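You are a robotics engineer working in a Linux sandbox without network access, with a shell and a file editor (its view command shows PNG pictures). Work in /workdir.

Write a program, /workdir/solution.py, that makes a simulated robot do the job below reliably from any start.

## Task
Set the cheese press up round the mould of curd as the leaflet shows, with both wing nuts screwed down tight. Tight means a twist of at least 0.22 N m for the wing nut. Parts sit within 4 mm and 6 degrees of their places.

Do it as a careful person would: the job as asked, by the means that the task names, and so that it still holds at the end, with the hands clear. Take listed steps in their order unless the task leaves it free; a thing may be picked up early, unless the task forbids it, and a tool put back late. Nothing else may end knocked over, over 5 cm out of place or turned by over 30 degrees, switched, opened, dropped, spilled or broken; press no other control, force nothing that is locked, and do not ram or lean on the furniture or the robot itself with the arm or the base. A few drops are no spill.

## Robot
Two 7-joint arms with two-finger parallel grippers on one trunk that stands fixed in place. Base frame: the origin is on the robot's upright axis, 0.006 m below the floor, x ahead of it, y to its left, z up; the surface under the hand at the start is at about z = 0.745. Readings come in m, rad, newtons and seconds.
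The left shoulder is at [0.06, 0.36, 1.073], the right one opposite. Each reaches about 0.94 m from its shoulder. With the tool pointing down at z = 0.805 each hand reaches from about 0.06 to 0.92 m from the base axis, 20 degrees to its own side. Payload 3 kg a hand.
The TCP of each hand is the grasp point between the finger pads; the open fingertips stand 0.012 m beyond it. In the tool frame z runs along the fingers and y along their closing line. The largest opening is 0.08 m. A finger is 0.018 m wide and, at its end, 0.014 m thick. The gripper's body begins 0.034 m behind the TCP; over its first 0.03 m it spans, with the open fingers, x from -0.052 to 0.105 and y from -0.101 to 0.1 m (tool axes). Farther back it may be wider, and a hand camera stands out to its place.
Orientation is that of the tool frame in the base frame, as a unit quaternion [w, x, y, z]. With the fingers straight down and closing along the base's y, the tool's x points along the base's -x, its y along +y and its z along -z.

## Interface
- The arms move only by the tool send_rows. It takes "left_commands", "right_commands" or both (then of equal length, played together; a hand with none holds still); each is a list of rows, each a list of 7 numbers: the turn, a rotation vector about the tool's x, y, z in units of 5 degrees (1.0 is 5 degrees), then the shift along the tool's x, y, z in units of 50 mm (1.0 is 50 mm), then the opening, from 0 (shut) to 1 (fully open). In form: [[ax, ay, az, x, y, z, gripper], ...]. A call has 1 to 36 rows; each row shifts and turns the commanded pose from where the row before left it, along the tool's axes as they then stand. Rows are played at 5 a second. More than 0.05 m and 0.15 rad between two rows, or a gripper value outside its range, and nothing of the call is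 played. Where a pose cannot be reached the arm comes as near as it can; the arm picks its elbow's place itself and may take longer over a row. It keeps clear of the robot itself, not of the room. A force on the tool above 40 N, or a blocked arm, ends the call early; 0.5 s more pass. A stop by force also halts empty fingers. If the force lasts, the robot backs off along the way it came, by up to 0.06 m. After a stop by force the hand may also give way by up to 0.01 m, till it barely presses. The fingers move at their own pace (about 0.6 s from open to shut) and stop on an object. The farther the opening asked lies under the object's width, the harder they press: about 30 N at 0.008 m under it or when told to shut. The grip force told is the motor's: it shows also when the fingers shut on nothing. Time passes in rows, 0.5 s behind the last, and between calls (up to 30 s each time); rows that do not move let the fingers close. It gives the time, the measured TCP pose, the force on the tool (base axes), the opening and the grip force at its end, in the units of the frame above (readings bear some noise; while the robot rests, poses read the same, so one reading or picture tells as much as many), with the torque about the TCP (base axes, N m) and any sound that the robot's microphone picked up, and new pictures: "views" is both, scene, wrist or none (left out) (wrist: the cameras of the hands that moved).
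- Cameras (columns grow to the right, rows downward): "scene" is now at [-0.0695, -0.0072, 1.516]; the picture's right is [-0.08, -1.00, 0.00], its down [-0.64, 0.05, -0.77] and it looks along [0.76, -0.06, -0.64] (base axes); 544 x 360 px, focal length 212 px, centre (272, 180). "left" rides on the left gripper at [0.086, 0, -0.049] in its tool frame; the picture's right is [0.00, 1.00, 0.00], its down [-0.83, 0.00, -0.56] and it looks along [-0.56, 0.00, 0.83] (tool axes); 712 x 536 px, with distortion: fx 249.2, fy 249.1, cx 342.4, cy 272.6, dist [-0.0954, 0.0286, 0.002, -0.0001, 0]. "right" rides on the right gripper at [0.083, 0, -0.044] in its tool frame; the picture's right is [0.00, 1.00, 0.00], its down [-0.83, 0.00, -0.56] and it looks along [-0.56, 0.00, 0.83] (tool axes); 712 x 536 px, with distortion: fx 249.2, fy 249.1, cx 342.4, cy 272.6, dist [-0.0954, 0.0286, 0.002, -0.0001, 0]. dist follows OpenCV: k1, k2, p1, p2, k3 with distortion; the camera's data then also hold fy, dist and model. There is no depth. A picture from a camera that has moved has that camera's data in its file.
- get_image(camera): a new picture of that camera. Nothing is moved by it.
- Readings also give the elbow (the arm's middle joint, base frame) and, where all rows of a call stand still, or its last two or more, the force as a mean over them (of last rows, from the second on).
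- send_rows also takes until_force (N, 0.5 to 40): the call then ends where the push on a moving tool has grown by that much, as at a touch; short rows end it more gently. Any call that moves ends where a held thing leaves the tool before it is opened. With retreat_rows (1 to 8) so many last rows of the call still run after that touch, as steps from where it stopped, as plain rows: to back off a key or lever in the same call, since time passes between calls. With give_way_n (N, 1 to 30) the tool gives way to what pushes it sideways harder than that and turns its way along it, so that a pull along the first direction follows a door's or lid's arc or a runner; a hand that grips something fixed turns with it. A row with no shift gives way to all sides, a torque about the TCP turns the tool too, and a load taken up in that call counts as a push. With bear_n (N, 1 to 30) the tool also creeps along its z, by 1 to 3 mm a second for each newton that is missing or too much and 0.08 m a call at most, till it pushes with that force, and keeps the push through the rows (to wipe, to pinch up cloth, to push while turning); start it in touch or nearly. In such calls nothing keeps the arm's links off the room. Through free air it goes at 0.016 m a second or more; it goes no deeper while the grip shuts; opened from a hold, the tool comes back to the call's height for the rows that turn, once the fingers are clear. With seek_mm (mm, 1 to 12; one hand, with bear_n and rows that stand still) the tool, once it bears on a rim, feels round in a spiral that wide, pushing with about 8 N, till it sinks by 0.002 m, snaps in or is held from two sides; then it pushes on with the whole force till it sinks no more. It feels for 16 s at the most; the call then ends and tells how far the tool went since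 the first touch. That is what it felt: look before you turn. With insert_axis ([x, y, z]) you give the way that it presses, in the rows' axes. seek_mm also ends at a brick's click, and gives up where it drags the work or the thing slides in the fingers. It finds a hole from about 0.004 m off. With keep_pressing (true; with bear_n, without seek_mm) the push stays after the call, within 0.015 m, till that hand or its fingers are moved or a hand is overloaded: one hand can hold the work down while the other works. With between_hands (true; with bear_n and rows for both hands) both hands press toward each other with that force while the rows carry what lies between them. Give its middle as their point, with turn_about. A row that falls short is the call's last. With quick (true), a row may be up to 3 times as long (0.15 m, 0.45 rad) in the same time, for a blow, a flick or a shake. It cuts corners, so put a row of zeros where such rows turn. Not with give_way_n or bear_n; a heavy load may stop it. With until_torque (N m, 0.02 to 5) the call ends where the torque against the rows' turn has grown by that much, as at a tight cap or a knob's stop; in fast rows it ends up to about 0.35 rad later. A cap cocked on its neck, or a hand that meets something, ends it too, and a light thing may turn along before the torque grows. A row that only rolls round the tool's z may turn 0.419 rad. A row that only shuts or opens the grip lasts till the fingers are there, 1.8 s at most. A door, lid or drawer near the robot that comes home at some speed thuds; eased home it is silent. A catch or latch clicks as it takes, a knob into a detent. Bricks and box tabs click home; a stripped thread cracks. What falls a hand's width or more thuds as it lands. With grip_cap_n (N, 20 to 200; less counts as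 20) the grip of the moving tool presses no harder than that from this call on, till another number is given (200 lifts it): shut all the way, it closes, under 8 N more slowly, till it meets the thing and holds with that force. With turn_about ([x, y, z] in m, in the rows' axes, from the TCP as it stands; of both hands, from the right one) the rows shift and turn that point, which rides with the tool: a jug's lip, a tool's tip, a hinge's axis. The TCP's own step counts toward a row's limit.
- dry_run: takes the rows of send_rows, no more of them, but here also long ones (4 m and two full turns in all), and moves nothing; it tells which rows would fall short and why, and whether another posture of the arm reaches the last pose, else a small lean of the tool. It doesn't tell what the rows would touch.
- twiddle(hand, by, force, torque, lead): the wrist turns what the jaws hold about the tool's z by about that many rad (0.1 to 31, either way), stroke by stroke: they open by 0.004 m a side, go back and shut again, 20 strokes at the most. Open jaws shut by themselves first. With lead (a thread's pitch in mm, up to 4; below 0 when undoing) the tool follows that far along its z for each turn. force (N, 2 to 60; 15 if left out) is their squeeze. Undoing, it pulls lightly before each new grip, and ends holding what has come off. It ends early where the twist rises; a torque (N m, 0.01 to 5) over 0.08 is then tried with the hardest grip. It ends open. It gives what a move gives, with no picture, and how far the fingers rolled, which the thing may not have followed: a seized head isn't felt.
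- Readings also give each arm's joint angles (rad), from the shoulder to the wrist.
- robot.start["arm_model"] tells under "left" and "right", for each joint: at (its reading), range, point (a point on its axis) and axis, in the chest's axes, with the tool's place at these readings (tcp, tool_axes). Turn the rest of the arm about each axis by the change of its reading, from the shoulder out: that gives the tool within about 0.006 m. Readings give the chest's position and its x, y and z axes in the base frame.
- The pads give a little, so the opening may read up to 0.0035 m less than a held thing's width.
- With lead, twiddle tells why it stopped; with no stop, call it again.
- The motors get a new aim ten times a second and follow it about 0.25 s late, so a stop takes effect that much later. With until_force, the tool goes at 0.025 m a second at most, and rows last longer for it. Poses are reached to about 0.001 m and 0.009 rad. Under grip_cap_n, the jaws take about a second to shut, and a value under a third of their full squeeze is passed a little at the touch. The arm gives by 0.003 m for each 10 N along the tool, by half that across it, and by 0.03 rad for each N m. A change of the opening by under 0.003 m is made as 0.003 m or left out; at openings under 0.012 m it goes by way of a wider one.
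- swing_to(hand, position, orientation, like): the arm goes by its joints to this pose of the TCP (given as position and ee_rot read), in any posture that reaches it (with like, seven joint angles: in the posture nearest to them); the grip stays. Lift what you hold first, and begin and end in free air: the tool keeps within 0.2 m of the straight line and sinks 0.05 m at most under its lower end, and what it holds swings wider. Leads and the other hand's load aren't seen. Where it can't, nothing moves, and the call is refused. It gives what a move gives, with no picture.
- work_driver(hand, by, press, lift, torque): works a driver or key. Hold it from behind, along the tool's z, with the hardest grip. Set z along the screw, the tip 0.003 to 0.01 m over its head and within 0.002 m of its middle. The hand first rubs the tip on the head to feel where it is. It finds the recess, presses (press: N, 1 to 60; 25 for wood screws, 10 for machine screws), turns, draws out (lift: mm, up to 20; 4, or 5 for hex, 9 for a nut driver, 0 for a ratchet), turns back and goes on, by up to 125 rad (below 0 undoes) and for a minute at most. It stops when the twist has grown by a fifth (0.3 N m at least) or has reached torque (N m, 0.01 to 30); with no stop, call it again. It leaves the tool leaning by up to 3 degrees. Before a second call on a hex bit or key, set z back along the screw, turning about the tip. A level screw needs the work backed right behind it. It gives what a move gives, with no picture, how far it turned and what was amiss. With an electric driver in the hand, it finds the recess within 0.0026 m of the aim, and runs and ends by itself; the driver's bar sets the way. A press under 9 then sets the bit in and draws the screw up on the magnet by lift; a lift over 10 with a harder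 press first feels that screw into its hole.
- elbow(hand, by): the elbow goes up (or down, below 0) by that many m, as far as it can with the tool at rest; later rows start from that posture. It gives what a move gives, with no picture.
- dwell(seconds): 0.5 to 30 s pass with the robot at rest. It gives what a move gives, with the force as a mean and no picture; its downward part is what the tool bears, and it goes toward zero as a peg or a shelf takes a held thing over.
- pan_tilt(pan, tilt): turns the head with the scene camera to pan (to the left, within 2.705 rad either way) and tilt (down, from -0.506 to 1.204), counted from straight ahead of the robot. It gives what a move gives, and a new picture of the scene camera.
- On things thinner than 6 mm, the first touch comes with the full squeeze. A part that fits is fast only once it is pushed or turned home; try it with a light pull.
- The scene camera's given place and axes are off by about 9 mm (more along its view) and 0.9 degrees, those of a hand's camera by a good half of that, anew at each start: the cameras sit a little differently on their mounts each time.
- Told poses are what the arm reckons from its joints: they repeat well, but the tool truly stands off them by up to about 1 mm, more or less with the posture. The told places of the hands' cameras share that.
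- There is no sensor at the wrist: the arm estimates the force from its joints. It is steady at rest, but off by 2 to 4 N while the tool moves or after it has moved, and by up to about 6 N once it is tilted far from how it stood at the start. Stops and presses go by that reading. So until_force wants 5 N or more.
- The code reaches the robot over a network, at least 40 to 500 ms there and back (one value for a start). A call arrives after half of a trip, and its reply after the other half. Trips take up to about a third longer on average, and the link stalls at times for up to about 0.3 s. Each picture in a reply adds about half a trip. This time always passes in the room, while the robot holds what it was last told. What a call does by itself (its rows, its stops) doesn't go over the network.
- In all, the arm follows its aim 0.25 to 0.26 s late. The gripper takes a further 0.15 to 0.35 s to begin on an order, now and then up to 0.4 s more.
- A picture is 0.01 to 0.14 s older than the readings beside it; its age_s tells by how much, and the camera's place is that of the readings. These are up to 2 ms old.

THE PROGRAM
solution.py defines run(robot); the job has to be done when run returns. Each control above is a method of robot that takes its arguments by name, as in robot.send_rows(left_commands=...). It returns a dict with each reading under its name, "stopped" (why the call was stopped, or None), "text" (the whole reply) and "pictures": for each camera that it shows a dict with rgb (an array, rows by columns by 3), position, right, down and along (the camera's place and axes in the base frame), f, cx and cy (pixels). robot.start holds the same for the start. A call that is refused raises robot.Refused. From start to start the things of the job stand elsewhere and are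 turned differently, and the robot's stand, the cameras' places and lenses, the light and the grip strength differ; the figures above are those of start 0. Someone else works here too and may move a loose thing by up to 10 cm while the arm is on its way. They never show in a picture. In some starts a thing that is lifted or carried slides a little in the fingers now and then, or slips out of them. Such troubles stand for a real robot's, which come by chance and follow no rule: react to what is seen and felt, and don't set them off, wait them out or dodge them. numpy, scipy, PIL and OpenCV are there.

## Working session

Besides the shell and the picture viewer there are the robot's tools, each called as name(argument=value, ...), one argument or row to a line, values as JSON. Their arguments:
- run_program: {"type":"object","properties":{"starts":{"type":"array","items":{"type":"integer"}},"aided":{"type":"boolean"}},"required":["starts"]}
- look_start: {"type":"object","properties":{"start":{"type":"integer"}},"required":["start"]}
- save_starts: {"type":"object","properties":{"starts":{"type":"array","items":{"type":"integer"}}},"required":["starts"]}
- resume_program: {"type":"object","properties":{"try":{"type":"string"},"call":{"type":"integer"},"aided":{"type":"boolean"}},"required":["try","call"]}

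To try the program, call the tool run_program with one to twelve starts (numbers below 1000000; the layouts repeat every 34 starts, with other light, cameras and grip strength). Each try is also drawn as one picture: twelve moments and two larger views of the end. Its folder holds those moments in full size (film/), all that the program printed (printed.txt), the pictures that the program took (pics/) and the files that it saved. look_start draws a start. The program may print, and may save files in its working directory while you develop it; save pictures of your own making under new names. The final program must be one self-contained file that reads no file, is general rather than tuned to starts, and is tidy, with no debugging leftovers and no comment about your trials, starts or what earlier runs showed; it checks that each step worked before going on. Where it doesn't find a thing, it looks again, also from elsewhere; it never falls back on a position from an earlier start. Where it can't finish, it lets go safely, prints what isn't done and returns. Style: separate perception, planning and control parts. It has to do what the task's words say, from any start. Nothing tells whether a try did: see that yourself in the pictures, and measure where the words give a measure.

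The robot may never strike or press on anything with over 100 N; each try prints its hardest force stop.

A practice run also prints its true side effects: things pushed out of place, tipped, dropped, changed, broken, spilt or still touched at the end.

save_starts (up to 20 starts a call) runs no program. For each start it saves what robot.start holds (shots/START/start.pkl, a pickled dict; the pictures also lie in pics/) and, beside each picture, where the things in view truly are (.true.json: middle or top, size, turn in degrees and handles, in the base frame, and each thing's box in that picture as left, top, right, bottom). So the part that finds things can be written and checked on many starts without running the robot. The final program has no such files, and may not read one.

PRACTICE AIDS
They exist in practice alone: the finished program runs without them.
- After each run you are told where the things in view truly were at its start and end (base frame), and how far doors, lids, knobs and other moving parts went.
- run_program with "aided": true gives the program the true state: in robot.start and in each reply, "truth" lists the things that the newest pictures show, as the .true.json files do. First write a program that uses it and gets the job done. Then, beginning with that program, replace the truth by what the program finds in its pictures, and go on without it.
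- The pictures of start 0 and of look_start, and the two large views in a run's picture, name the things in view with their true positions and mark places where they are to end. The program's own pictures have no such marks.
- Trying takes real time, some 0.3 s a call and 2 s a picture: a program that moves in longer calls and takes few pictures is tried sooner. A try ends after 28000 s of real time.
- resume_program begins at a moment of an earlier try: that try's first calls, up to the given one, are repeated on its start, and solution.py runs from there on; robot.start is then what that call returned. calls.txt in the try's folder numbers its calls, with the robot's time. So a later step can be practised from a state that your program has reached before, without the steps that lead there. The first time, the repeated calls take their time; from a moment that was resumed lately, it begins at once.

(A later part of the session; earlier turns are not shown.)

```bash
cd /workdir && ls && wc -l src/* && cat src/a_geometry.py src/b_shapes.py
```

```text
data
dev
pics
runs
shots
solution.py
src
start0
  295 src/a_geometry.py
   90 src/b_shapes.py
  314 src/c_vision.py
  213 src/d_scene.py
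  452 src/e_planning.py
  474 src/f_control.py
 1838 total
"""Set the cheese press up round the mould of curd, in the order of its leaflet.

Tray, mould, follower, pusher, pressure bar, springs, top bar, washers, wing nuts, gauge pin.

The file has five parts: geometry, the shapes of the things, perception, planning and control.
Lengths are in metres and angles in degrees, unless a name says otherwise.
"""
import heapq
import itertools
from dataclasses import dataclass, replace
from functools import cached_property

import cv2
import numpy as np
from scipy.optimize import differential_evolution, least_squares
from scipy.spatial.transform import Rotation

# =====================================================================================
# Geometry
# =====================================================================================

X, Y, Z = np.eye(3)


def first(pair):
    return pair[0]


def norm(v):
    return np.sqrt(np.einsum("...i,...i", v, v))


def unit(v):
    return v / np.maximum(norm(v), 1e-12)[..., None]


def cross(a, b):
    return np.array([a[1] * b[2] - a[2] * b[1], a[2] * b[0] - a[0] * b[2], a[0] * b[1] - a[1] * b[0]])


def flat(v):
    """The level part of a vector."""
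    return v * [1.0, 1.0, 0.0]


def spin(vector):
    return cv2.Rodrigues(np.array(vector, float))[0]


def turn(axis, degrees):
    return spin(np.radians(degrees) * np.asarray(axis, float))


def rotvec(matrix):
    return Rotation.from_matrix(matrix).as_rotvec()


def bearing(v):
    return float(np.degrees(np.arctan2(v[1], v[0])))


def heading(degrees):
    return np.array([np.cos(np.radians(degrees)), np.sin(np.radians(degrees)), 0.0])


def wrap(degrees, period=360.0):
    return (degrees + period / 2) % period - period / 2


def angle_between(a, b):
    return float(np.degrees(np.arccos(np.clip(unit(a) @ unit(b), -1, 1))))


def aligning(a, b):
    """The smallest rotation that takes direction a to direction b."""
    return turn(unit(cross(a, b)), angle_between(a, b))


def lattice(*axes):
    return np.stack(np.meshgrid(*axes, indexing="ij"), -1).reshape(-1, len(axes))


def span(half, step):
    n = int(round(half / step))
    return np.arange(-n, n + 1) * step


class Pose:
    """A frame: its origin p and its axes, the columns of R."""

    def __init__(self, p=(0, 0, 0), R=None):
        self.p = np.array(p, float)
        self.R = np.eye(3) if R is None else R

    def __matmul__(self, other):
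        return Pose(self.p + self.R @ other.p, self.R @ other.R)

    def __add__(self, shift):
        return Pose(self.p + shift, self.R)

    def inverse(self):
        return Pose(-self.R.T @ self.p, self.R.T)

    def outer(self, points):
        """Points of this frame, given in the frame that it stands in."""
        return np.asarray(points, float) @ self.R.T + self.p

    def inner(self, points):
        return (np.asarray(points, float) - self.p) @ self.R

    def turned(self, rotation, about):
        return Pose(about + rotation @ (self.p - about), rotation @ self.R)

    def toward(self, other, share):
        return Pose(self.p + share * (other.p - self.p),
                    self.R @ spin(share * rotvec(self.R.T @ other.R)))

    def angle_to(self, other):
        return float(np.degrees(norm(rotvec(self.R.T @ other.R))))

    @property
    def yaw(self):
        return bearing(self.R[:, 0])

    @property
    def tilt(self):
        return angle_between(self.R[:, 2], Z)


def standing(point, yaw=0.0):
    return Pose(point, turn(Z, yaw))


def segment(a, b, spacing, trim=0.05):
    """Points along a straight edge, with their tangents."""
    count = int(np.clip(norm(b - a) / spacing, 2, 40))
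    shares = trim + (1 - 2 * trim) * (np.arange(count) + 0.5) / count
    return a + shares[:, None] * (b - a), np.tile(unit(b - a), (count, 1))


def circle(centre, radius, spacing):
    """Points along a level circle, with their tangents."""
    count = int(np.clip(2 * np.pi * radius / spacing, 12, 90))
    a = 2 * np.pi * (np.arange(count) + 0.5) / count
    out = np.stack([np.cos(a), np.sin(a), 0 * a], -1)
    return centre + radius * out, np.cross(Z, out)


def joined(pieces):
    return tuple(np.concatenate(column) for column in zip(*pieces))


def slab_crossing(start, step, half):
    """Where the lines start + t * step enter and leave the band within +-half."""
    step = np.where(abs(step) < 1e-12, 1e-12, step)
    a, b = (-half - start) / step, (half - start) / step
    return np.minimum(a, b), np.maximum(a, b)


def outside_distance(excess):
    """Signed distance to a solid, from how far a point lies beyond it along each axis."""
    return norm(np.maximum(excess, 0)) + np.minimum(excess.max(-1), 0)


class Cylinder:
    """An upright cylinder. One without a colour is not looked for in pictures."""

    def __init__(self, radius, low, high, colour=None, x=0.0, y=0.0):
        self.radius, self.half, self.colour = radius, (high - low) / 2, colour
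        self.centre = np.array([x, y, (low + high) / 2])

    def distance(self, points):
        q = points - self.centre
        return outside_distance(
            np.stack([norm(q[..., :2]) - self.radius, abs(q[..., 2]) - self.half], -1))

    def crossing(self, eye, points, grow):
        o, d = eye - self.centre, points - eye
        a = (d[..., :2] ** 2).sum(-1) + 1e-14
        b = d[..., :2] @ o[:2] / a
        root = np.sqrt(np.maximum(b * b - (o[:2] @ o[:2] - (self.radius + grow) ** 2) / a, 0))
        enter, leave = slab_crossing(o[2], d[..., 2], self.half + grow)
        return np.maximum(enter, -b - root), np.minimum(leave, -b + root)

    def edges(self, eye, spacing):
        up = self.half * Z
        found = [circle(self.centre + s * up, self.radius, spacing) for s in (-1, 1)]
        away = flat(eye - self.centre)
        if norm(away) > 1.5 * self.radius:
            opening = np.degrees(np.arccos(self.radius / norm(away)))
            for s in (-1, 1):
                side = self.centre + self.radius * heading(bearing(away) + s * opening)
                found.append(segment(side - up, side + up, spacing))
        return found

    def skin(self, spacing):
        levels = np.linspace(-self.half, self.half, int(2 * self.half / spacing) + 2)
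        return np.vstack([circle(self.centre + z * Z, self.radius, spacing)[0] for z in levels])


class Box:
    """A box round a frame's origin. One without a colour is not looked for in pictures."""

    def __init__(self, size, centre, colour=None, R=None):
        self.half, self.frame, self.colour = np.array(size) / 2, Pose(centre, R), colour

    def distance(self, points):
        return outside_distance(abs(self.frame.inner(points)) - self.half)

    def crossing(self, eye, points, grow):
        o = self.frame.inner(eye)
        enter, leave = slab_crossing(o, self.frame.inner(points) - o, self.half + grow)
        return enter.max(-1), leave.min(-1)

    def corner_pairs(self):
        for axis, signs in itertools.product(range(3), lattice([-1, 1], [-1, 1])):
            yield [self.frame.outer(np.insert(signs, axis, end) * self.half) for end in (-1, 1)]

    def edges(self, eye, spacing):
        return [segment(a, b, spacing) for a, b in self.corner_pairs() if norm(b - a) > spacing]

    def skin(self, spacing):
        return np.unique(np.vstack([np.linspace(a, b, int(norm(b - a) / spacing) + 2)
                                    for a, b in self.corner_pairs()]), axis=0)


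class Shape:
    """Solids, and level rings (centre, radius) that show on them, in a thing's own frame.

    That frame has its origin under the middle of the thing, z up and x along it.
    """

    def __init__(self, name, solids, rings=(), period=0, mark=None, crispness=0.8):
        self.name, self.solids, self.rings = name, solids, rings
        self.crispness = crispness  # the share of its outline that shows as edges in a picture
        self.mark = mark or solids[0]  # the solid whose colour gives the thing away
        alike = [s for s in solids[1:] if s.colour == self.mark.colour]
        skins = [s.skin(0.01) for s in (self.mark, *alike)]
        self.core = np.vstack([0.8 * skin + 0.2 * skin.mean(0) for skin in skins])
        self.period = period  # the turn after which it looks the same; 0 if it is round
        self.skin = np.vstack([s.skin(0.015) for s in solids])
        self.height = self.skin[:, 2].max()
        self.middle = self.height / 2 * Z
        self.extent = norm(self.skin - self.middle).max()

    def distance(self, points):
        return np.min([s.distance(points) for s in self.solids], axis=0)

    def hides(self, eye, points, grow, upto=1.0, coloured=None):
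        """Which of the sight lines from the eye to the points pass through the solids."""
        hidden = np.zeros(points.shape[:-1], bool)
        for solid in self.solids:
            if coloured in (None, bool(solid.colour)):
                enter, leave = solid.crossing(eye, points, grow)
                hidden |= np.maximum(enter, 0) < np.minimum(leave, upto)
        return hidden

    def outline(self, eye, spacing):
        """Points and tangents of the edges that an eye at this place sees."""
        pieces = [e for s in self.solids if s.colour for e in s.edges(eye, spacing)]
        pieces += [circle(np.array(centre), radius, spacing) for centre, radius in self.rings]
        points, tangents = joined(pieces)
        seen = ~(self.hides(eye, points, -0.0001, coloured=True)
                 | self.hides(eye, points, 0.0008, upto=0.98, coloured=False))
        return points[seen], tangents[seen]


@dataclass(eq=False)
class Thing:
    shape: Shape
    pose: Pose

    @property
    def middle(self):
        return self.pose.outer(self.shape.middle)

    @property
    def skin(self):
        return self.pose.outer(self.shape.skin)

    def at(self, pose):
        return Thing(self.shape, pose)

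    def distance(self, points):
        return self.shape.distance(self.pose.inner(points))

    def hides(self, eye, points, grow, upto=1.0, coloured=None):
        return self.shape.hides(self.pose.inner(eye), self.pose.inner(points), grow, upto, coloured)


def same_looks(shape, pose):
    """The poses in which a part looks and fits as it does in this one."""
    return [pose @ standing((0, 0, 0), yaw) for yaw in range(0, 360, shape.period or 15)]


# =====================================================================================
# The shapes of the things
# =====================================================================================

ROD_X = 0.088
ROD_TOP = 0.246
BASE_TOP = 0.030
NUT_DOWN = 0.232  # the level of a nut that meets its washer
PITCH = 0.00125
BOARD_TOP = 0.008
PEDESTAL_TOP = 0.018
PAD_MIDDLE = 0.005  # beyond the TCP


def bar_shape(name, height, colour, holes):
    return Shape(name, [Box((0.2196, 0.0356, height - 0.0004), (0, 0, height / 2), colour)],
                 [((x, 0, height), 0.005 if x else 0.0045) for x in holes], period=180)


THREADS = Shape("threads", [Cylinder(0.0038, ROD_TOP - 0.014, ROD_TOP - 0.0008, "steel", x=x)
                            for x in (-ROD_X, ROD_X)],
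                [((x, 0, ROD_TOP), 0.0031) for x in (-ROD_X, ROD_X)], period=180)
IRONWORK = Shape("rods and ring",
                 [*THREADS.solids,
                  *(Cylinder(radius, BASE_TOP, top, "steel", x=x) for x in (-ROD_X, ROD_X)
                    for radius, top in ((0.004, ROD_TOP - 0.021), (0.008, BASE_TOP + 0.0015)))],
                 [*THREADS.rings, ((0, 0, 0.036), 0.0675)], period=180)
BASE = Shape("press base",
             [Box((0.238, 0.148, 0.0278), (0, 0, BASE_TOP / 2), "wood"), *IRONWORK.solids],
             IRONWORK.rings, period=180, crispness=0.65)
BOARD = Shape("fittings board", [Box((0.199, 0.199, 0.0074), (0, 0, BOARD_TOP / 2), "oak")],
              period=90)
LEAFLET = Shape("leaflet", [Box((0.42, 0.002, 0.297), (0, -0.028, 0.1325), "white",
                                turn(X, -27))],
                period=360, mark=Box((0.42, 0.02, 0.01), (0, -0.085, 0.005), "white"))
TRAY = Shape("whey tray", [Cylinder(0.0619, 0.001, 0.0235, "blue")], [((0, 0, 0.0235), 0.0581)])
MOULD = Shape("cheese mould", [Cylinder(0.045, 0.001, 0.0795, "cream")], [((0, 0, 0.0795), 0.0414)])
FOLLOWER = Shape("follower disc", [Cylinder(0.0401, 0.0005, 0.0095, "orange"),
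                                   Cylinder(0.0108, 0.0095, 0.0308, "orange")])
PUSHER = Shape("pusher block", [Cylinder(0.020, 0, 0.0594, "wood")])
PRESSURE_BAR = bar_shape("pressure bar", 0.018, "wood", (-ROD_X, ROD_X))
TOP_BAR = bar_shape("top bar", 0.016, "walnut", (-ROD_X, 0, ROD_X))
BARS = (PRESSURE_BAR, TOP_BAR)
SPRING = Shape("press spring", [Cylinder(0.0099, 0.0022, 0.0387, "green")],
               [((0, 0, 0.0387), 0.0063)], crispness=0.66)
WASHER = Shape("steel washer", [Cylinder(0.0119, 0.0023, 0.0027, "steel")],
               [((0, 0, 0.0027), 0.0046)])
NUT = Shape("wing nut", [Cylinder(0.0088, 0.0004, 0.0108, "brass"),
                         Box((0.011, 0.0036, 0.0124), (-0.0138, 0, 0.0142), "brass"),
                         Box((0.011, 0.0036, 0.0124), (0.0138, 0, 0.0142), "brass")],
            [((0, 0, 0.0108), 0.0048)], period=180, crispness=0.5)
PIN = Shape("gauge pin", [Cylinder(0.0079, 0.0683, 0.0817, "red"),
                          Cylinder(0.0035, 0, 0.068, "brass")], crispness=0.42)
FENCE = Shape("end of the known room", [Box((0.8, 0.2, 1.0), (0, -0.1, 0.5))])
STANDS = {PIN: Shape("socket", [Cylinder(0.010, 0, 0.026)]),
          SPRING: Shape("peg", [Cylinder(0.004, 0, 0.026)]),
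          WASHER: Shape("pedestal", [Cylinder(0.007, -0.010, -0.001), Cylinder(0.002, 0, 0.005)])}


@dataclass(frozen=True)
class Step:
    """A part's place in the press."""

    shape: Shape
    x: float  # along the base
    level: float  # of the part's foot above the table
    entry: float  # the level from which it has to be let straight down
    guide: Shape = BASE  # the thing that it is aimed by
    guide_level: float = 0.0

    def place(self, base_pose):
        return base_pose @ Pose((self.x, 0, self.level))


def on_both_rods(shape, level):
    return [Step(shape, x, level, ROD_TOP) for x in (-ROD_X, ROD_X)]


STEPS = [Step(TRAY, 0, 0.031, 0.039),
         Step(MOULD, 0, 0.035, 0.055, TRAY, 0.031),
         Step(FOLLOWER, 0, 0.085, 0.115, MOULD, 0.035),
         Step(PUSHER, 0, 0.095, 0.117, FOLLOWER, 0.085),
         Step(PRESSURE_BAR, 0, 0.155, ROD_TOP),
         *on_both_rods(SPRING, 0.173),
         Step(TOP_BAR, 0, 0.213, ROD_TOP),
         *on_both_rods(WASHER, 0.229),
         *on_both_rods(NUT, 0.239),
         Step(PIN, 0, 0.173, 0.229, TOP_BAR, 0.213)]
```

```bash
cd /workdir && cat src/f_control.py
```

```text
# =====================================================================================
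# Control
# =====================================================================================

TOUCH = 7.0  # N
TIGHT = 0.26  # N m: what the task asks, and a margin for the error of the reading


class Setback(Exception):
    """A step went wrong. It may be tried again after a new look."""

    def __init__(self, what, missing=None):
        super().__init__(what)
        self.missing = missing  # a thing that was not seen at its place


class Hand:
    """Moves one arm, and keeps its last readings."""

    def __init__(self, robot, name, side):
        self.robot, self.name, self.reading = robot, name, robot.start
        chest = Pose(robot.start["chest position"], np.array(robot.start["chest axes"]).T)
        self.limb = Limb(side, chest.outer(robot.start["arm_model"][name]["point"][0]))
        self.mount, self.gap = Mount(Pose()), WIDE_OPEN
        self.load, self.hold = None, None  # the thing in the hand, and its pose in the tool's frame
        self.watch = None

    @property
    def pose(self):
        w, x, y, z = self.reading[self.name + "_ee_rot"]
        return Pose(self.reading[self.name + "_position"],
                    Rotation.from_quat([x, y, z, w]).as_matrix())

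    @property
    def width(self):
        return self.reading[self.name + "_gripper_width"]

    def grips(self, shape):
        wanted = HANDLING[shape].width
        return max(wanted - 0.005, 0.0015) < self.width < wanted + 0.003

    def note(self, reading):
        self.reading = reading
        if self.load:
            self.load.pose = self.pose @ self.hold
            if not self.grips(self.load.shape):
                name, self.load = self.load.shape.name, None
                raise Setback(f"the {name} has left the fingers")

    def follow(self, poses, **options):
        """Take the tool through the poses, a row each. Returns whether it was stopped."""
        rows = []
        for before, after in zip([self.pose, *poses], poses):
            step = before.inverse() @ after
            rows.append(np.r_[np.degrees(rotvec(step.R)) / 5, step.p / 0.05,
                              self.gap / WIDE_OPEN].tolist())
        for start in range(0, len(rows), 36):
            self.note(self.robot.send_rows(**{self.name + "_commands": rows[start:start + 36]},
                                           **options))
            if self.reading["stopped"]:
                return True
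        return False

    def move(self, goal, step=0.03):
        """Go straight to the goal through free air."""
        if self.follow(list(self.limb.between(self.pose, goal, step, 7.5))):
            raise Setback(f"the {self.name} arm was {self.reading['stopped']}")

    def feel(self, goal, force=TOUCH, step=0.004):
        """Go slowly to the goal, but only up to a touch. Returns whether there was one."""
        return self.follow(list(self.limb.between(self.pose, goal, step)), until_force=force)

    def home_in(self, goal, force=TOUCH + 2):
        """Come down to the goal in stages, each of which makes up for the last one's error."""
        heights = [h for h in (0.008, 0.004, 0) if self.pose.p[2] - goal.p[2] > 1.5 * h]
        return any(self.feel(goal + height * Z, force) for height in heights)

    def set_gap(self, gap):
        if gap != self.gap:
            self.gap = gap
            self.follow([self.pose] * 2)

    def release(self, gap):
        self.load = None
        self.set_gap(gap)

    def screw(self, turns):
        """Turn the gripped nut down by so many turns, or till it is tight. The jaws end open."""
        self.note(self.robot.twiddle(hand=self.name, by=2 * np.pi * turns, lead=1000 * PITCH,
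                                     torque=TIGHT + 0.06))
        self.gap = self.width

    def try_twist(self):
        """Grip the nut again and turn it on slowly. Returns the twist that it holds against."""
        self.set_gap(0)
        before = self.reading[self.name + "_ft_torque"][2]
        self.follow([self.pose @ standing((0, 0, 0), by / 2) for by in range(1, 25)],
                    until_torque=TIGHT + 0.06)
        return self.reading[self.name + "_ft_torque"][2] - before

    def look(self):
        picture = self.robot.get_image(camera=self.name)["pictures"][self.name]
        return View(picture, self.mount, self.pose, self.width)


class Fitter:
    """Sets the press up, step by step."""

    def __init__(self, robot):
        self.robot, self.scene = robot, Scene(ROUGH_TABLE)
        self.hands = [Hand(robot, "left", 1), Hand(robot, "right", -1)]
        self.planner = Planner(self.scene, [hand.limb for hand in self.hands])
        self.rounds = itertools.count()
        self.tight, self.in_doubt = False, None

    # ---- getting about

    def travel(self, hand, goal):
        corners = self.planner.route(hand.limb, hand.pose, goal, hand.width, hand.load)
        if corners is None:
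            raise Setback(f"the {hand.name} arm finds no free way")
        for corner in corners:
            hand.move(corner, 0.02 if hand.load else 0.03)

    def park(self, hand):
        middle = self.scene.base.pose.p[1] if self.scene.all(BASE) else 0.0
        rest = rest_pose(hand.limb, middle)
        if norm(hand.pose.p - rest.p) > 0.02:
            self.travel(hand, rest)

    def engage(self, limb):
        """The hand of that arm, with the other one out of its way."""
        hand, other = sorted(self.hands, key=lambda hand: hand.limb is not limb)
        self.park(other)
        return hand

    # ---- looking round

    def tour(self):
        """Views of the whole table, by one hand after the other."""
        views, round_number = [], next(self.rounds)
        for limb in self.planner.limbs:
            hand = self.engage(limb)
            for pose in survey_poses(limb, round_number):
                self.travel(hand, pose)
                hand.set_gap(WIDE_OPEN)
                views.append(hand.look())
        return views

    def close_views(self, point):
        """Views of the table round a point, from lower down."""
        limb = min(self.planner.limbs, key=lambda limb: norm(point - limb.shoulder))
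        hand, views = self.engage(limb), []
        away = bearing(point - limb.shoulder) + 20 * np.sin(2.0 * next(self.rounds))
        room = self.planner.room_test(limb, hand.pose, WIDE_OPEN, None)
        for ahead, aside in ((0.07, 0.0), (0.02, 0.05), (0.0, -0.04)):
            poses = (tool_pose(point + turn(Z, away) @ (ahead - back, aside, rise), away)
                     for rise, back in lattice([0.14, 0.20, 0.30], np.arange(0, 0.25, 0.03)))
            pose = next((p for p in poses if limb.strain(p) < 1 and room(p) > 0.025), None)
            if pose:
                self.travel(hand, pose)
                views.append(hand.look())
        return views

    def survey(self):
        """Calibrate the hands' cameras and find all the things."""
        for hand in self.hands:
            hand.move(hand.pose + max(ROUGH_TABLE + 0.36 - hand.pose.p[2], 0) * Z)
        views = []
        for _ in range(3):
            fresh = self.tour()
            views += fresh
            missing = [f"{hand.name} hand's fingers" for hand in self.hands
                       if calibrate([view for view in views if view.mount is hand.mount]) < 0.5]
            missing = missing or self.scene.take_stock(LARGE_THINGS, fresh)
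            if not missing:
                board = self.scene.all(BOARD)[0]
                missing = self.scene.take_stock(FITTINGS, self.close_views(board.pose.p), board)
            if not missing:
                return self.scene.stake_out()
        raise Setback("can't find: " + ", ".join(missing))

    def measure(self, thing, views, slack, freedom=ON_ITS_SUPPORT):
        """The thing's pose as the views show it, within slack of where it is thought to be."""
        others = self.scene.others(thing, *(hand.load for hand in self.hands))
        seen = fit(settle(thing, views, others, slack), views, freedom, others)
        if evidence(seen, views, others) < 0.45:
            raise Setback(f"the {thing.shape.name} is not where it was expected", thing)
        return seen.pose

    def approach(self, hand, thing, hover_over):
        """Come to hover over a thing, wherever the camera shows it to be on arrival."""
        self.in_doubt = thing
        for _ in range(3):
            side = self.planner.side_view(hand.limb, hand.pose, hover_over(thing), hand.width)
            self.travel(hand, side)
            views = [hand.look()]
            thing.pose = self.measure(thing, views, 0.014)
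            self.travel(hand, hover_over(thing))
            views.append(hand.look())
            latest = self.measure(thing, views[1:], 0.014)
            if norm(latest.p - thing.pose.p) < 0.004:
                freedom = ABOUT_LEVEL if thing in self.scene.loose(thing.shape) else UPRIGHT
                thing.pose = fit(thing, views, freedom, self.scene.others(thing)).pose
                return
            thing.pose = latest
        raise Setback(f"the {thing.shape.name} doesn't keep its place")

    # ---- taking and seating parts

    def seat_for(self, step, guide_pose=None):
        """A step's seat, reckoned from what guides it if that has been measured."""
        base = guide_pose + -step.guide_level * Z if guide_pose else self.scene.base.pose
        return Seat(step.place(base), step.entry - step.level)

    def bring_within_reach(self, thing, seat):
        """A plan to take the thing to its seat; it is first brought nearer where need be."""
        for _ in range(6):
            plan = self.planner.transfer(thing, seat)
            if plan and plan.cost < 4.5:
                return plan
            shift = self.planner.shift(thing, seat)
            if isinstance(shift, Drag):
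                self.slide(shift)
            elif shift:
                self.set_down(self.take(thing, shift), shift.seat)
            elif plan:
                return plan
            else:
                break
        raise Setback(f"the {thing.shape.name} is out of reach")

    def slide(self, drag):
        """Bear on a bar with shut fingertips, and slide it over the table."""
        hand, bar = self.engage(drag.limb), drag.bar
        poses = [place @ drag.press for place in drag.track]
        hand.set_gap(0)
        self.approach(hand, bar, lambda bar: bar.pose @ drag.press + 0.025 * Z)
        start = bar.pose @ drag.press
        if norm(start.p - poses[0].p) > 0.006:
            return
        if not hand.feel(start + -0.008 * Z, 6, 0.002) or hand.pose.p[2] > start.p[2] + 0.006:
            raise Setback(f"the fingers did not meet the {bar.shape.name}")
        offset = hand.pose.p - poses[0].p - 0.002 * Z
        stopped = hand.follow([pose + offset for leg in zip(poses[:1] + poses, poses)
                               for pose in hand.limb.between(*leg, 0.008, 3)])
        bar.pose = standing(flat((hand.pose @ drag.press.inverse()).p) + self.scene.table * Z,
                            drag.track[-1].yaw)
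        hand.move(hand.pose + 0.025 * Z)
        if stopped:
            raise Setback(f"the {bar.shape.name} would not slide")
        bar.pose = self.measure(bar, [hand.look()], 0.014)

    def take(self, thing, plan):
        """Grip the thing and lift it clear. Returns the hand that holds it."""
        hand, rules = self.engage(plan.limb), HANDLING[thing.shape]
        self.grip(hand, thing, plan.grasp)
        hand.load, hand.watch = thing, HoldWatch(thing.shape, hand.hold, hand.look())
        hand.hold = hand.watch.hold
        hand.move(hand.pose + rules.lift * Z, 0.006)
        return hand

    def grip(self, hand, thing, grasp):
        hand.set_gap(HANDLING[thing.shape].gap)
        self.approach(hand, thing, lambda thing: grasp.on(thing) + 0.045 * Z)
        goal = grasp.on(thing)
        if hand.home_in(goal) and hand.pose.p[2] > goal.p[2] + 0.003:
            raise Setback(f"the fingers met something above the {thing.shape.name}")
        hand.set_gap(0)
        if not hand.grips(thing.shape):
            raise Setback(f"the fingers did not get the {thing.shape.name}")
        hand.hold = centred(hand.pose.inverse() @ thing.pose,
                            replace(grasp, cant=0).on(thing).inverse() @ thing.pose)

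    def check_hold(self, hand, view):
        """See how the load lies in the fingers."""
        if not hand.watch.update(view):
            raise Setback(f"the {hand.load.shape.name} has turned in the fingers")
        hand.hold = hand.watch.hold
        hand.load.pose = hand.pose @ hand.hold
        view.load = hand.load.at(hand.load.pose)
        return view

    def carry_to(self, hand, seat):
        """The pose from which the load can be let down on to a seat."""
        cost, pose = self.planner.placing(hand.limb, hand.load, hand.hold, seat)
        if cost >= BARRED:
            raise Setback(f"the {hand.load.shape.name} can't be seated as it is held")
        return pose + (seat.entry + 0.018) * Z

    def set_down(self, hand, seat):
        thing = hand.load
        self.travel(hand, self.carry_to(hand, seat))
        hand.feel(seated_pose(hand, seat) + -0.01 * Z)
        hand.release(HANDLING[thing.shape].gap)
        thing.pose = standing(flat(thing.pose.p) + seat.pose.p[2] * Z, thing.pose.yaw)
        hand.move(hand.pose + 0.04 * Z)

    def sight_seat(self, hand, step):
        """Carry the load over its seat, and measure that seat from two sides on the way."""
        hover, views = self.carry_to(hand, self.seat_for(step)), []
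        for pose in self.planner.sighting_poses(hand.limb, hand.pose, hover, hand.width, hand.load):
            self.travel(hand, pose)
            views.append(self.check_hold(hand, hand.look()))
        guide = self.scene.all(step.guide)[0]
        pose = self.measure(guide, views, 0.005, ON_ITS_SUPPORT if step.guide is BASE else ABOUT_LEVEL)
        if step.entry == ROD_TOP:
            self.scene.move(guide, pose)
            pose = fit(Thing(THREADS, pose), views, BY_A_HAIR, self.scene.others(guide, hand.load),
                       reaches=(2, 1.5, 1.5)).pose
        return self.seat_for(step, pose)

    def enter(self, hand, seat, offset):
        """Start the load on its way down to a seat. Returns whether all its foot has got in."""
        load, depth = hand.load, min(seat.entry, 0.009)
        if not hand.home_in(seated_pose(hand, seat) + offset + (seat.entry + 0.003) * Z):
            hand.feel(hand.pose + -(depth + 0.003) * Z, step=0.002)
        self.check_hold(hand, hand.look())
        foot = load.skin[load.shape.skin[:, 2] < 0.001]
        return foot[:, 2].max() < seat.pose.p[2] + seat.entry - 0.003

    def lower(self, hand, seat):
        """Let the load go on down. Returns whether it has come to its seat.

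        It is not pressed there, since the bars rock on the pusher.
        """
        rules = HANDLING[hand.load.shape]
        for _ in range(3):
            hand.feel(hand.pose + (seat.pose.p[2] + rules.drop - hand.load.pose.p[2]) * Z, step=0.003)
            if hand.load.pose.p[2] - seat.pose.p[2] < rules.slack:
                return True
            self.check_hold(hand, hand.look())
            height = hand.load.pose.p[2] - seat.pose.p[2]
            hand.feel(seated_pose(hand, seat) + (height + 0.003) * Z)
        return False

    def insert(self, hand, step):
        """Let the load down on to its seat, and let go of it once it is there."""
        thing, rules = hand.load, HANDLING[step.shape]
        for attempt in range(8):
            if attempt % 2 == 0:
                seat = self.sight_seat(hand, step)
            offset = 0.0005 * np.sqrt(attempt) * heading(137.5 * attempt)
            if self.enter(hand, seat, offset) and self.lower(hand, seat):
                hand.release(rules.gap)
                thing.pose = standing(flat(thing.pose.p) + seat.pose.p[2] * Z, thing.pose.yaw)
                hand.move(hand.pose + max(seat.entry, 0.045) * Z, 0.015)
                return
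            if hand.feel(hand.pose + (seat.pose.p[2] + seat.entry + 0.015 - thing.skin[:, 2].min()) * Z, 12):
                hand.release(rules.gap)
                break
            self.check_hold(hand, hand.look())
        raise Setback(f"the {thing.shape.name} won't go home")

    def install(self, step):
        seat = self.seat_for(step)
        thing = min(self.scene.loose(step.shape), key=lambda thing: thing.pose.p[1])
        self.in_doubt = thing
        hand = self.take(thing, self.bring_within_reach(thing, seat))
        self.insert(hand, step)
        thing.pose = self.measure(thing, [hand.look()], 0.003)

    # ---- screwing the nuts down

    def grip_nut(self, step):
        """Take the nut on a rod by its hub. Returns the hand, and the nut's height over its washer."""
        nut = self.scene.seated(step)
        limb = min(self.planner.limbs, key=lambda limb: norm(nut.pose.p - limb.shoulder))
        hand = self.engage(limb)
        grasp = min((Grasp((0, 0), 0, 0, pose.R) for pose in same_looks(NUT, nut.pose)),
                    key=lambda grasp: abs(limb.roll(grasp.on(nut)) - 40))
        self.grip(hand, nut, grasp)
        return hand, nut.pose.p[2] - self.scene.table - NUT_DOWN

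    def leave_nut(self, hand, step):
        nut = self.scene.seated(step)
        hand.set_gap(0.046)
        nut.pose = standing((hand.pose @ hand.hold).p, (hand.pose @ hand.hold).yaw)
        hand.move(hand.pose + 0.045 * Z, 0.015)
        nut.pose = self.measure(nut, [hand.look()], 0.005)

    def run_down(self, step):
        """Screw a nut down till it all but meets its washer; any farther, and it tips the bars."""
        for _ in range(8):
            hand, height = self.grip_nut(step)
            if height > 0.005:
                hand.follow([hand.pose @ standing((0, 0, 0), by) for by in range(10, 91, 10)], bear_n=5)
            if height > 0.001:
                hand.screw(min(height / PITCH, 2.5))
            self.leave_nut(hand, step)
            if height < 2.5 * PITCH:
                return
        raise Setback("a wing nut won't go down its thread")

    def tighten(self):
        """Screw both nuts down in turn, till each has held against the wanted twist."""
        steps = [step for step in STEPS if step.shape is NUT]
        for step in steps:
            self.run_down(step)
        held = 0
        for step in steps[::-1] * 6:
            hand, _ = self.grip_nut(step)
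            hand.screw(1)
            held = held + 1 if hand.try_twist() > TIGHT else 0
            self.leave_nut(hand, step)
            if held == 3:
                self.tight = True
                return
        raise Setback("the wing nuts won't come tight")

    # ---- setbacks

    def recover(self, setback):
        """Free the hands, and find the part and everything else anew."""
        thing = self.in_doubt
        for hand in self.hands:
            if hand.load:
                self.put_aside(hand)
            elif hand.pose.p[2] < self.scene.table + ROD_TOP + 0.05:
                hand.set_gap(max(hand.gap, HANDLING[thing.shape].gap))
                hand.move(hand.pose + 0.03 * Z, 0.01)
        for lost in dict.fromkeys([setback.missing or thing, thing]):
            if not self.scene.refresh(self.close_views(flat(lost.pose.p) + self.scene.table * Z), lost):
                self.scene.refresh(self.tour(), lost)

    def put_aside(self, hand):
        for place in self.planner.free_places(hand.load):
            seat = Seat(place, 0.0)
            if self.planner.placing(hand.limb, hand.load, hand.hold, seat)[0] < 1:
                return self.set_down(hand, seat)
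        raise Setback(f"there is nowhere to put the {hand.load.shape.name} down")

    def do(self, step):
        if step.shape is PIN and not self.tight:
            self.tighten()
        if not self.scene.seated(step):
            self.install(step)

    def assemble(self):
        self.survey()
        for step in STEPS:
            setback = None
            for _ in range(4):
                try:
                    if setback:
                        self.recover(setback)
                    self.do(step)
                    break
                except Setback as latest:
                    print("SETBACK", latest)
                    setback = latest
            else:
                return
        for hand in self.hands:
            self.park(hand)


def seated_pose(hand, seat):
    """The tool's pose that puts the load upright on its seat, with the least turn."""
    now = hand.load.pose
    upright = Pose(seat.pose.p, aligning(now.R[:, 2], Z) @ now.R)
    if hand.load.shape in BARS:
        upright = min(same_looks(hand.load.shape, seat.pose), key=upright.angle_to)
    return upright @ hand.hold.inverse()


def centred(hold, planned):
    """A part's pose in the hand once the pads have brought it to their middle."""
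    hold = hold.turned(aligning(hold.R @ planned.R[1], Y), PAD_MIDDLE * Z)
    return hold + (planned.p[1] - hold.p[1]) * Y


def run(robot):
    Fitter(robot).assemble()
```

run_program(
  starts=[0,2,4,5],
  aided=true,
)

```text
start 0: the program ran to its end; ended at 118 s after 57 calls; force stops 0; side effects: cp tray is still touched; picture: runs/016_start0/film.png
truly, at the start (base frame, m): cheese press base middle [0.721, -0.097, 0.868], turned -105.0 degrees; whey tray middle [0.658, 0.146, 0.758], turned -108.0 degrees; cheese mould middle [0.833, 0.143, 0.786], turned -64.0 degrees; follower disc middle [0.778, 0.309, 0.761], turned -109.0 degrees; pusher block middle [0.666, 0.287, 0.775], turned -117.0 degrees; pressure bar middle [0.851, -0.09, 0.754], turned -95.0 degrees; gauge pin middle [0.745, -0.446, 0.794], turned -95.0 degrees; press spring middle [0.756, -0.306, 0.773], turned -95.0 degrees; press spring middle [0.751, -0.376, 0.773], turned -95.0 degrees; top bar middle [0.848, -0.396, 0.753], turned -95.0 degrees; steel washer middle [0.687, -0.3, 0.765], turned -95.0 degrees; steel washer middle [0.681, -0.37, 0.765], turned -95.0 degrees; wing nut middle [0.622, -0.295, 0.764], turned -95.0 degrees; wing nut middle [0.616, -0.365, 0.764], turned -95.0 degrees; fittings board middle [0.686, -0.366, 0.762], turned -95.0 degrees
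truly, at the end (base frame, m): cheese press base middle [0.721, -0.097, 0.868], turned -105.0 degrees; whey tray middle [0.72, -0.096, 0.79], turned -123.0 degrees; cheese mould middle [0.833, 0.143, 0.786], turned -64.0 degrees; follower disc middle [0.778, 0.309, 0.761], turned -109.0 degrees; pusher block middle [0.666, 0.287, 0.775], turned -117.0 degrees; pressure bar middle [0.851, -0.09, 0.754], turned -95.0 degrees; gauge pin middle [0.745, -0.446, 0.794], turned -95.0 degrees; press spring middle [0.756, -0.306, 0.773], turned -95.0 degrees; press spring middle [0.751, -0.376, 0.773], turned -95.0 degrees; top bar middle [0.848, -0.396, 0.753], turned -95.0 degrees; steel washer middle [0.687, -0.3, 0.765], turned -95.0 degrees; steel washer middle [0.681, -0.37, 0.765], turned -95.0 degrees; wing nut middle [0.622, -0.295, 0.764], turned -95.0 degrees; wing nut middle [0.616, -0.365, 0.764], turned -95.0 degrees; fittings board middle [0.686, -0.366, 0.762], turned -95.0 degrees; leaflet middle [1.009, -0.212, 0.878], turned -99.0 degrees

start 2: the program ran to its end; ended at 106 s after 55 calls; force stops 0; side effects: cp tray is still touched; picture: runs/016_start2/film.png
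truly, at the start (base frame, m): cheese press base middle [0.673, -0.006, 0.864], turned -88.0 degrees; whey tray middle [0.701, 0.244, 0.753], turned -75.0 degrees; cheese mould middle [0.863, 0.201, 0.781], turned -77.0 degrees; follower disc middle [0.786, 0.396, 0.757], turned -117.0 degrees; pusher block middle [0.565, 0.34, 0.771], turned -55.0 degrees; pressure bar middle [0.829, -0.02, 0.75], turned -88.0 degrees; gauge pin middle [0.779, -0.337, 0.79], turned -85.0 degrees; press spring middle [0.766, -0.198, 0.769], turned -85.0 degrees; press spring middle [0.773, -0.268, 0.769], turned -85.0 degrees; top bar middle [0.878, -0.269, 0.749], turned -79.0 degrees; steel washer middle [0.697, -0.204, 0.76], turned -85.0 degrees; steel washer middle [0.703, -0.274, 0.76], turned -85.0 degrees; wing nut middle [0.632, -0.21, 0.76], turned -85.0 degrees; wing nut middle [0.638, -0.28, 0.76], turned -85.0 degrees; fittings board middle [0.708, -0.268, 0.758], turned -85.0 degrees
truly, at the end (base frame, m): cheese press base middle [0.673, -0.006, 0.864], turned -88.0 degrees; whey tray middle [0.673, -0.006, 0.784], turned -118.0 degrees; cheese mould middle [0.863, 0.201, 0.781], turned -77.0 degrees; follower disc middle [0.786, 0.396, 0.757], turned -117.0 degrees; pusher block middle [0.565, 0.34, 0.771], turned -55.0 degrees; pressure bar middle [0.829, -0.02, 0.75], turned -88.0 degrees; gauge pin middle [0.779, -0.337, 0.79], turned -85.0 degrees; press spring middle [0.766, -0.198, 0.769], turned -85.0 degrees; press spring middle [0.773, -0.268, 0.769], turned -85.0 degrees; top bar middle [0.878, -0.269, 0.749], turned -79.0 degrees; steel washer middle [0.697, -0.204, 0.76], turned -85.0 degrees; steel washer middle [0.703, -0.274, 0.76], turned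 -85.0 degrees; wing nut middle [0.632, -0.21, 0.76], turned -85.0 degrees; wing nut middle [0.638, -0.28, 0.76], turned -85.0 degrees; fittings board middle [0.708, -0.268, 0.758], turned -85.0 degrees; leaflet middle [1.039, -0.085, 0.873], turned -84.0 degrees

start 4: the program ran to its end; ended at 116 s after 54 calls; force stops 0; side effects: cp tray is still touched; picture: runs/016_start4/film.png
truly, at the start (base frame, m): cheese press base middle [0.672, 0.032, 0.866], turned -87.0 degrees; whey tray middle [0.645, 0.25, 0.756], turned -85.0 degrees; cheese mould middle [0.798, 0.256, 0.784], turned -108.0 degrees; follower disc middle [0.827, 0.38, 0.759], turned -86.0 degrees; pusher block middle [0.713, 0.387, 0.773], turned -86.0 degrees; pressure bar middle [0.833, 0.072, 0.752], turned -97.0 degrees; gauge pin middle [0.743, -0.359, 0.792], turned -97.0 degrees; press spring middle [0.759, -0.22, 0.771], turned -97.0 degrees; press spring middle [0.751, -0.29, 0.771], turned -97.0 degrees; top bar middle [0.861, -0.189, 0.751], turned -72.0 degrees; steel washer middle [0.69, -0.212, 0.763], turned -97.0 degrees; steel washer middle [0.682, -0.282, 0.763], turned -97.0 degrees; wing nut middle [0.625, -0.204, 0.762], turned -97.0 degrees; wing nut middle [0.617, -0.274, 0.762], turned -97.0 degrees; fittings board middle [0.687, -0.277, 0.76], turned -97.0 degrees
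truly, at the end (base frame, m): cheese press base middle [0.672, 0.032, 0.866], turned -87.0 degrees; whey tray middle [0.672, 0.032, 0.787], turned -111.0 degrees; cheese mould middle [0.798, 0.256, 0.784], turned -108.0 degrees; follower disc middle [0.827, 0.38, 0.759], turned -86.0 degrees; pusher block middle [0.713, 0.387, 0.773], turned -86.0 degrees; pressure bar middle [0.833, 0.072, 0.752], turned -97.0 degrees; gauge pin middle [0.743, -0.359, 0.792], turned -97.0 degrees; press spring middle [0.759, -0.22, 0.771], turned -97.0 degrees; press spring middle [0.751, -0.29, 0.771], turned -97.0 degrees; top bar middle [0.861, -0.189, 0.751], turned -72.0 degrees; steel washer middle [0.69, -0.212, 0.763], turned -97.0 degrees; steel washer middle [0.682, -0.282, 0.763], turned -97.0 degrees; wing nut middle [0.625, -0.204, 0.762], turned -97.0 degrees; wing nut middle [0.617, -0.274, 0.762], turned -97.0 degrees; fittings board middle [0.687, -0.277, 0.76], turned -97.0 degrees; leaflet middle [1.056, -0.059, 0.876], turned -94.0 degrees

start 5: the program ran to its end; ended at 109 s after 53 calls; force stops 0; side effects: cp tray is still touched; picture: runs/016_start5/film.png
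truly, at the start (base frame, m): cheese press base middle [0.688, -0.016, 0.857], turned -85.0 degrees; whey tray middle [0.665, 0.208, 0.746], turned -100.0 degrees; cheese mould middle [0.878, 0.162, 0.774], turned -76.0 degrees; follower disc middle [0.713, 0.382, 0.75], turned -89.0 degrees; pusher block middle [0.623, 0.377, 0.764], turned -67.0 degrees; pressure bar middle [0.857, -0.056, 0.743], turned -87.0 degrees; gauge pin middle [0.743, -0.383, 0.783], turned -98.0 degrees; press spring middle [0.762, -0.244, 0.762], turned -98.0 degrees; press spring middle [0.753, -0.313, 0.762], turned -98.0 degrees; top bar middle [0.857, -0.317, 0.742], turned -94.0 degrees; steel washer middle [0.693, -0.235, 0.753], turned -98.0 degrees; steel washer middle [0.683, -0.304, 0.753], turned -98.0 degrees; wing nut middle [0.628, -0.226, 0.753], turned -98.0 degrees; wing nut middle [0.619, -0.295, 0.753], turned -98.0 degrees; fittings board middle [0.689, -0.3, 0.751], turned -98.0 degrees
truly, at the end (base frame, m): cheese press base middle [0.688, -0.016, 0.857], turned -85.0 degrees; whey tray middle [0.688, -0.016, 0.778], turned -125.0 degrees; cheese mould middle [0.878, 0.162, 0.774], turned -76.0 degrees; follower disc middle [0.713, 0.382, 0.75], turned -89.0 degrees; pusher block middle [0.623, 0.377, 0.764], turned -67.0 degrees; pressure bar middle [0.857, -0.056, 0.743], turned -87.0 degrees; gauge pin middle [0.743, -0.383, 0.783], turned -98.0 degrees; press spring middle [0.762, -0.244, 0.762], turned -98.0 degrees; press spring middle [0.753, -0.313, 0.762], turned -98.0 degrees; top bar middle [0.857, -0.317, 0.742], turned -94.0 degrees; steel washer middle [0.693, -0.235, 0.753], turned -98.0 degrees; steel washer middle [0.683, -0.304, 0.753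], turned -98.0 degrees; wing nut middle [0.628, -0.226, 0.753], turned -98.0 degrees; wing nut middle [0.619, -0.295, 0.753], turned -98.0 degrees; fittings board middle [0.689, -0.3, 0.751], turned -98.0 degrees; leaflet middle [1.051, -0.139, 0.867], turned -75.0 degrees
```

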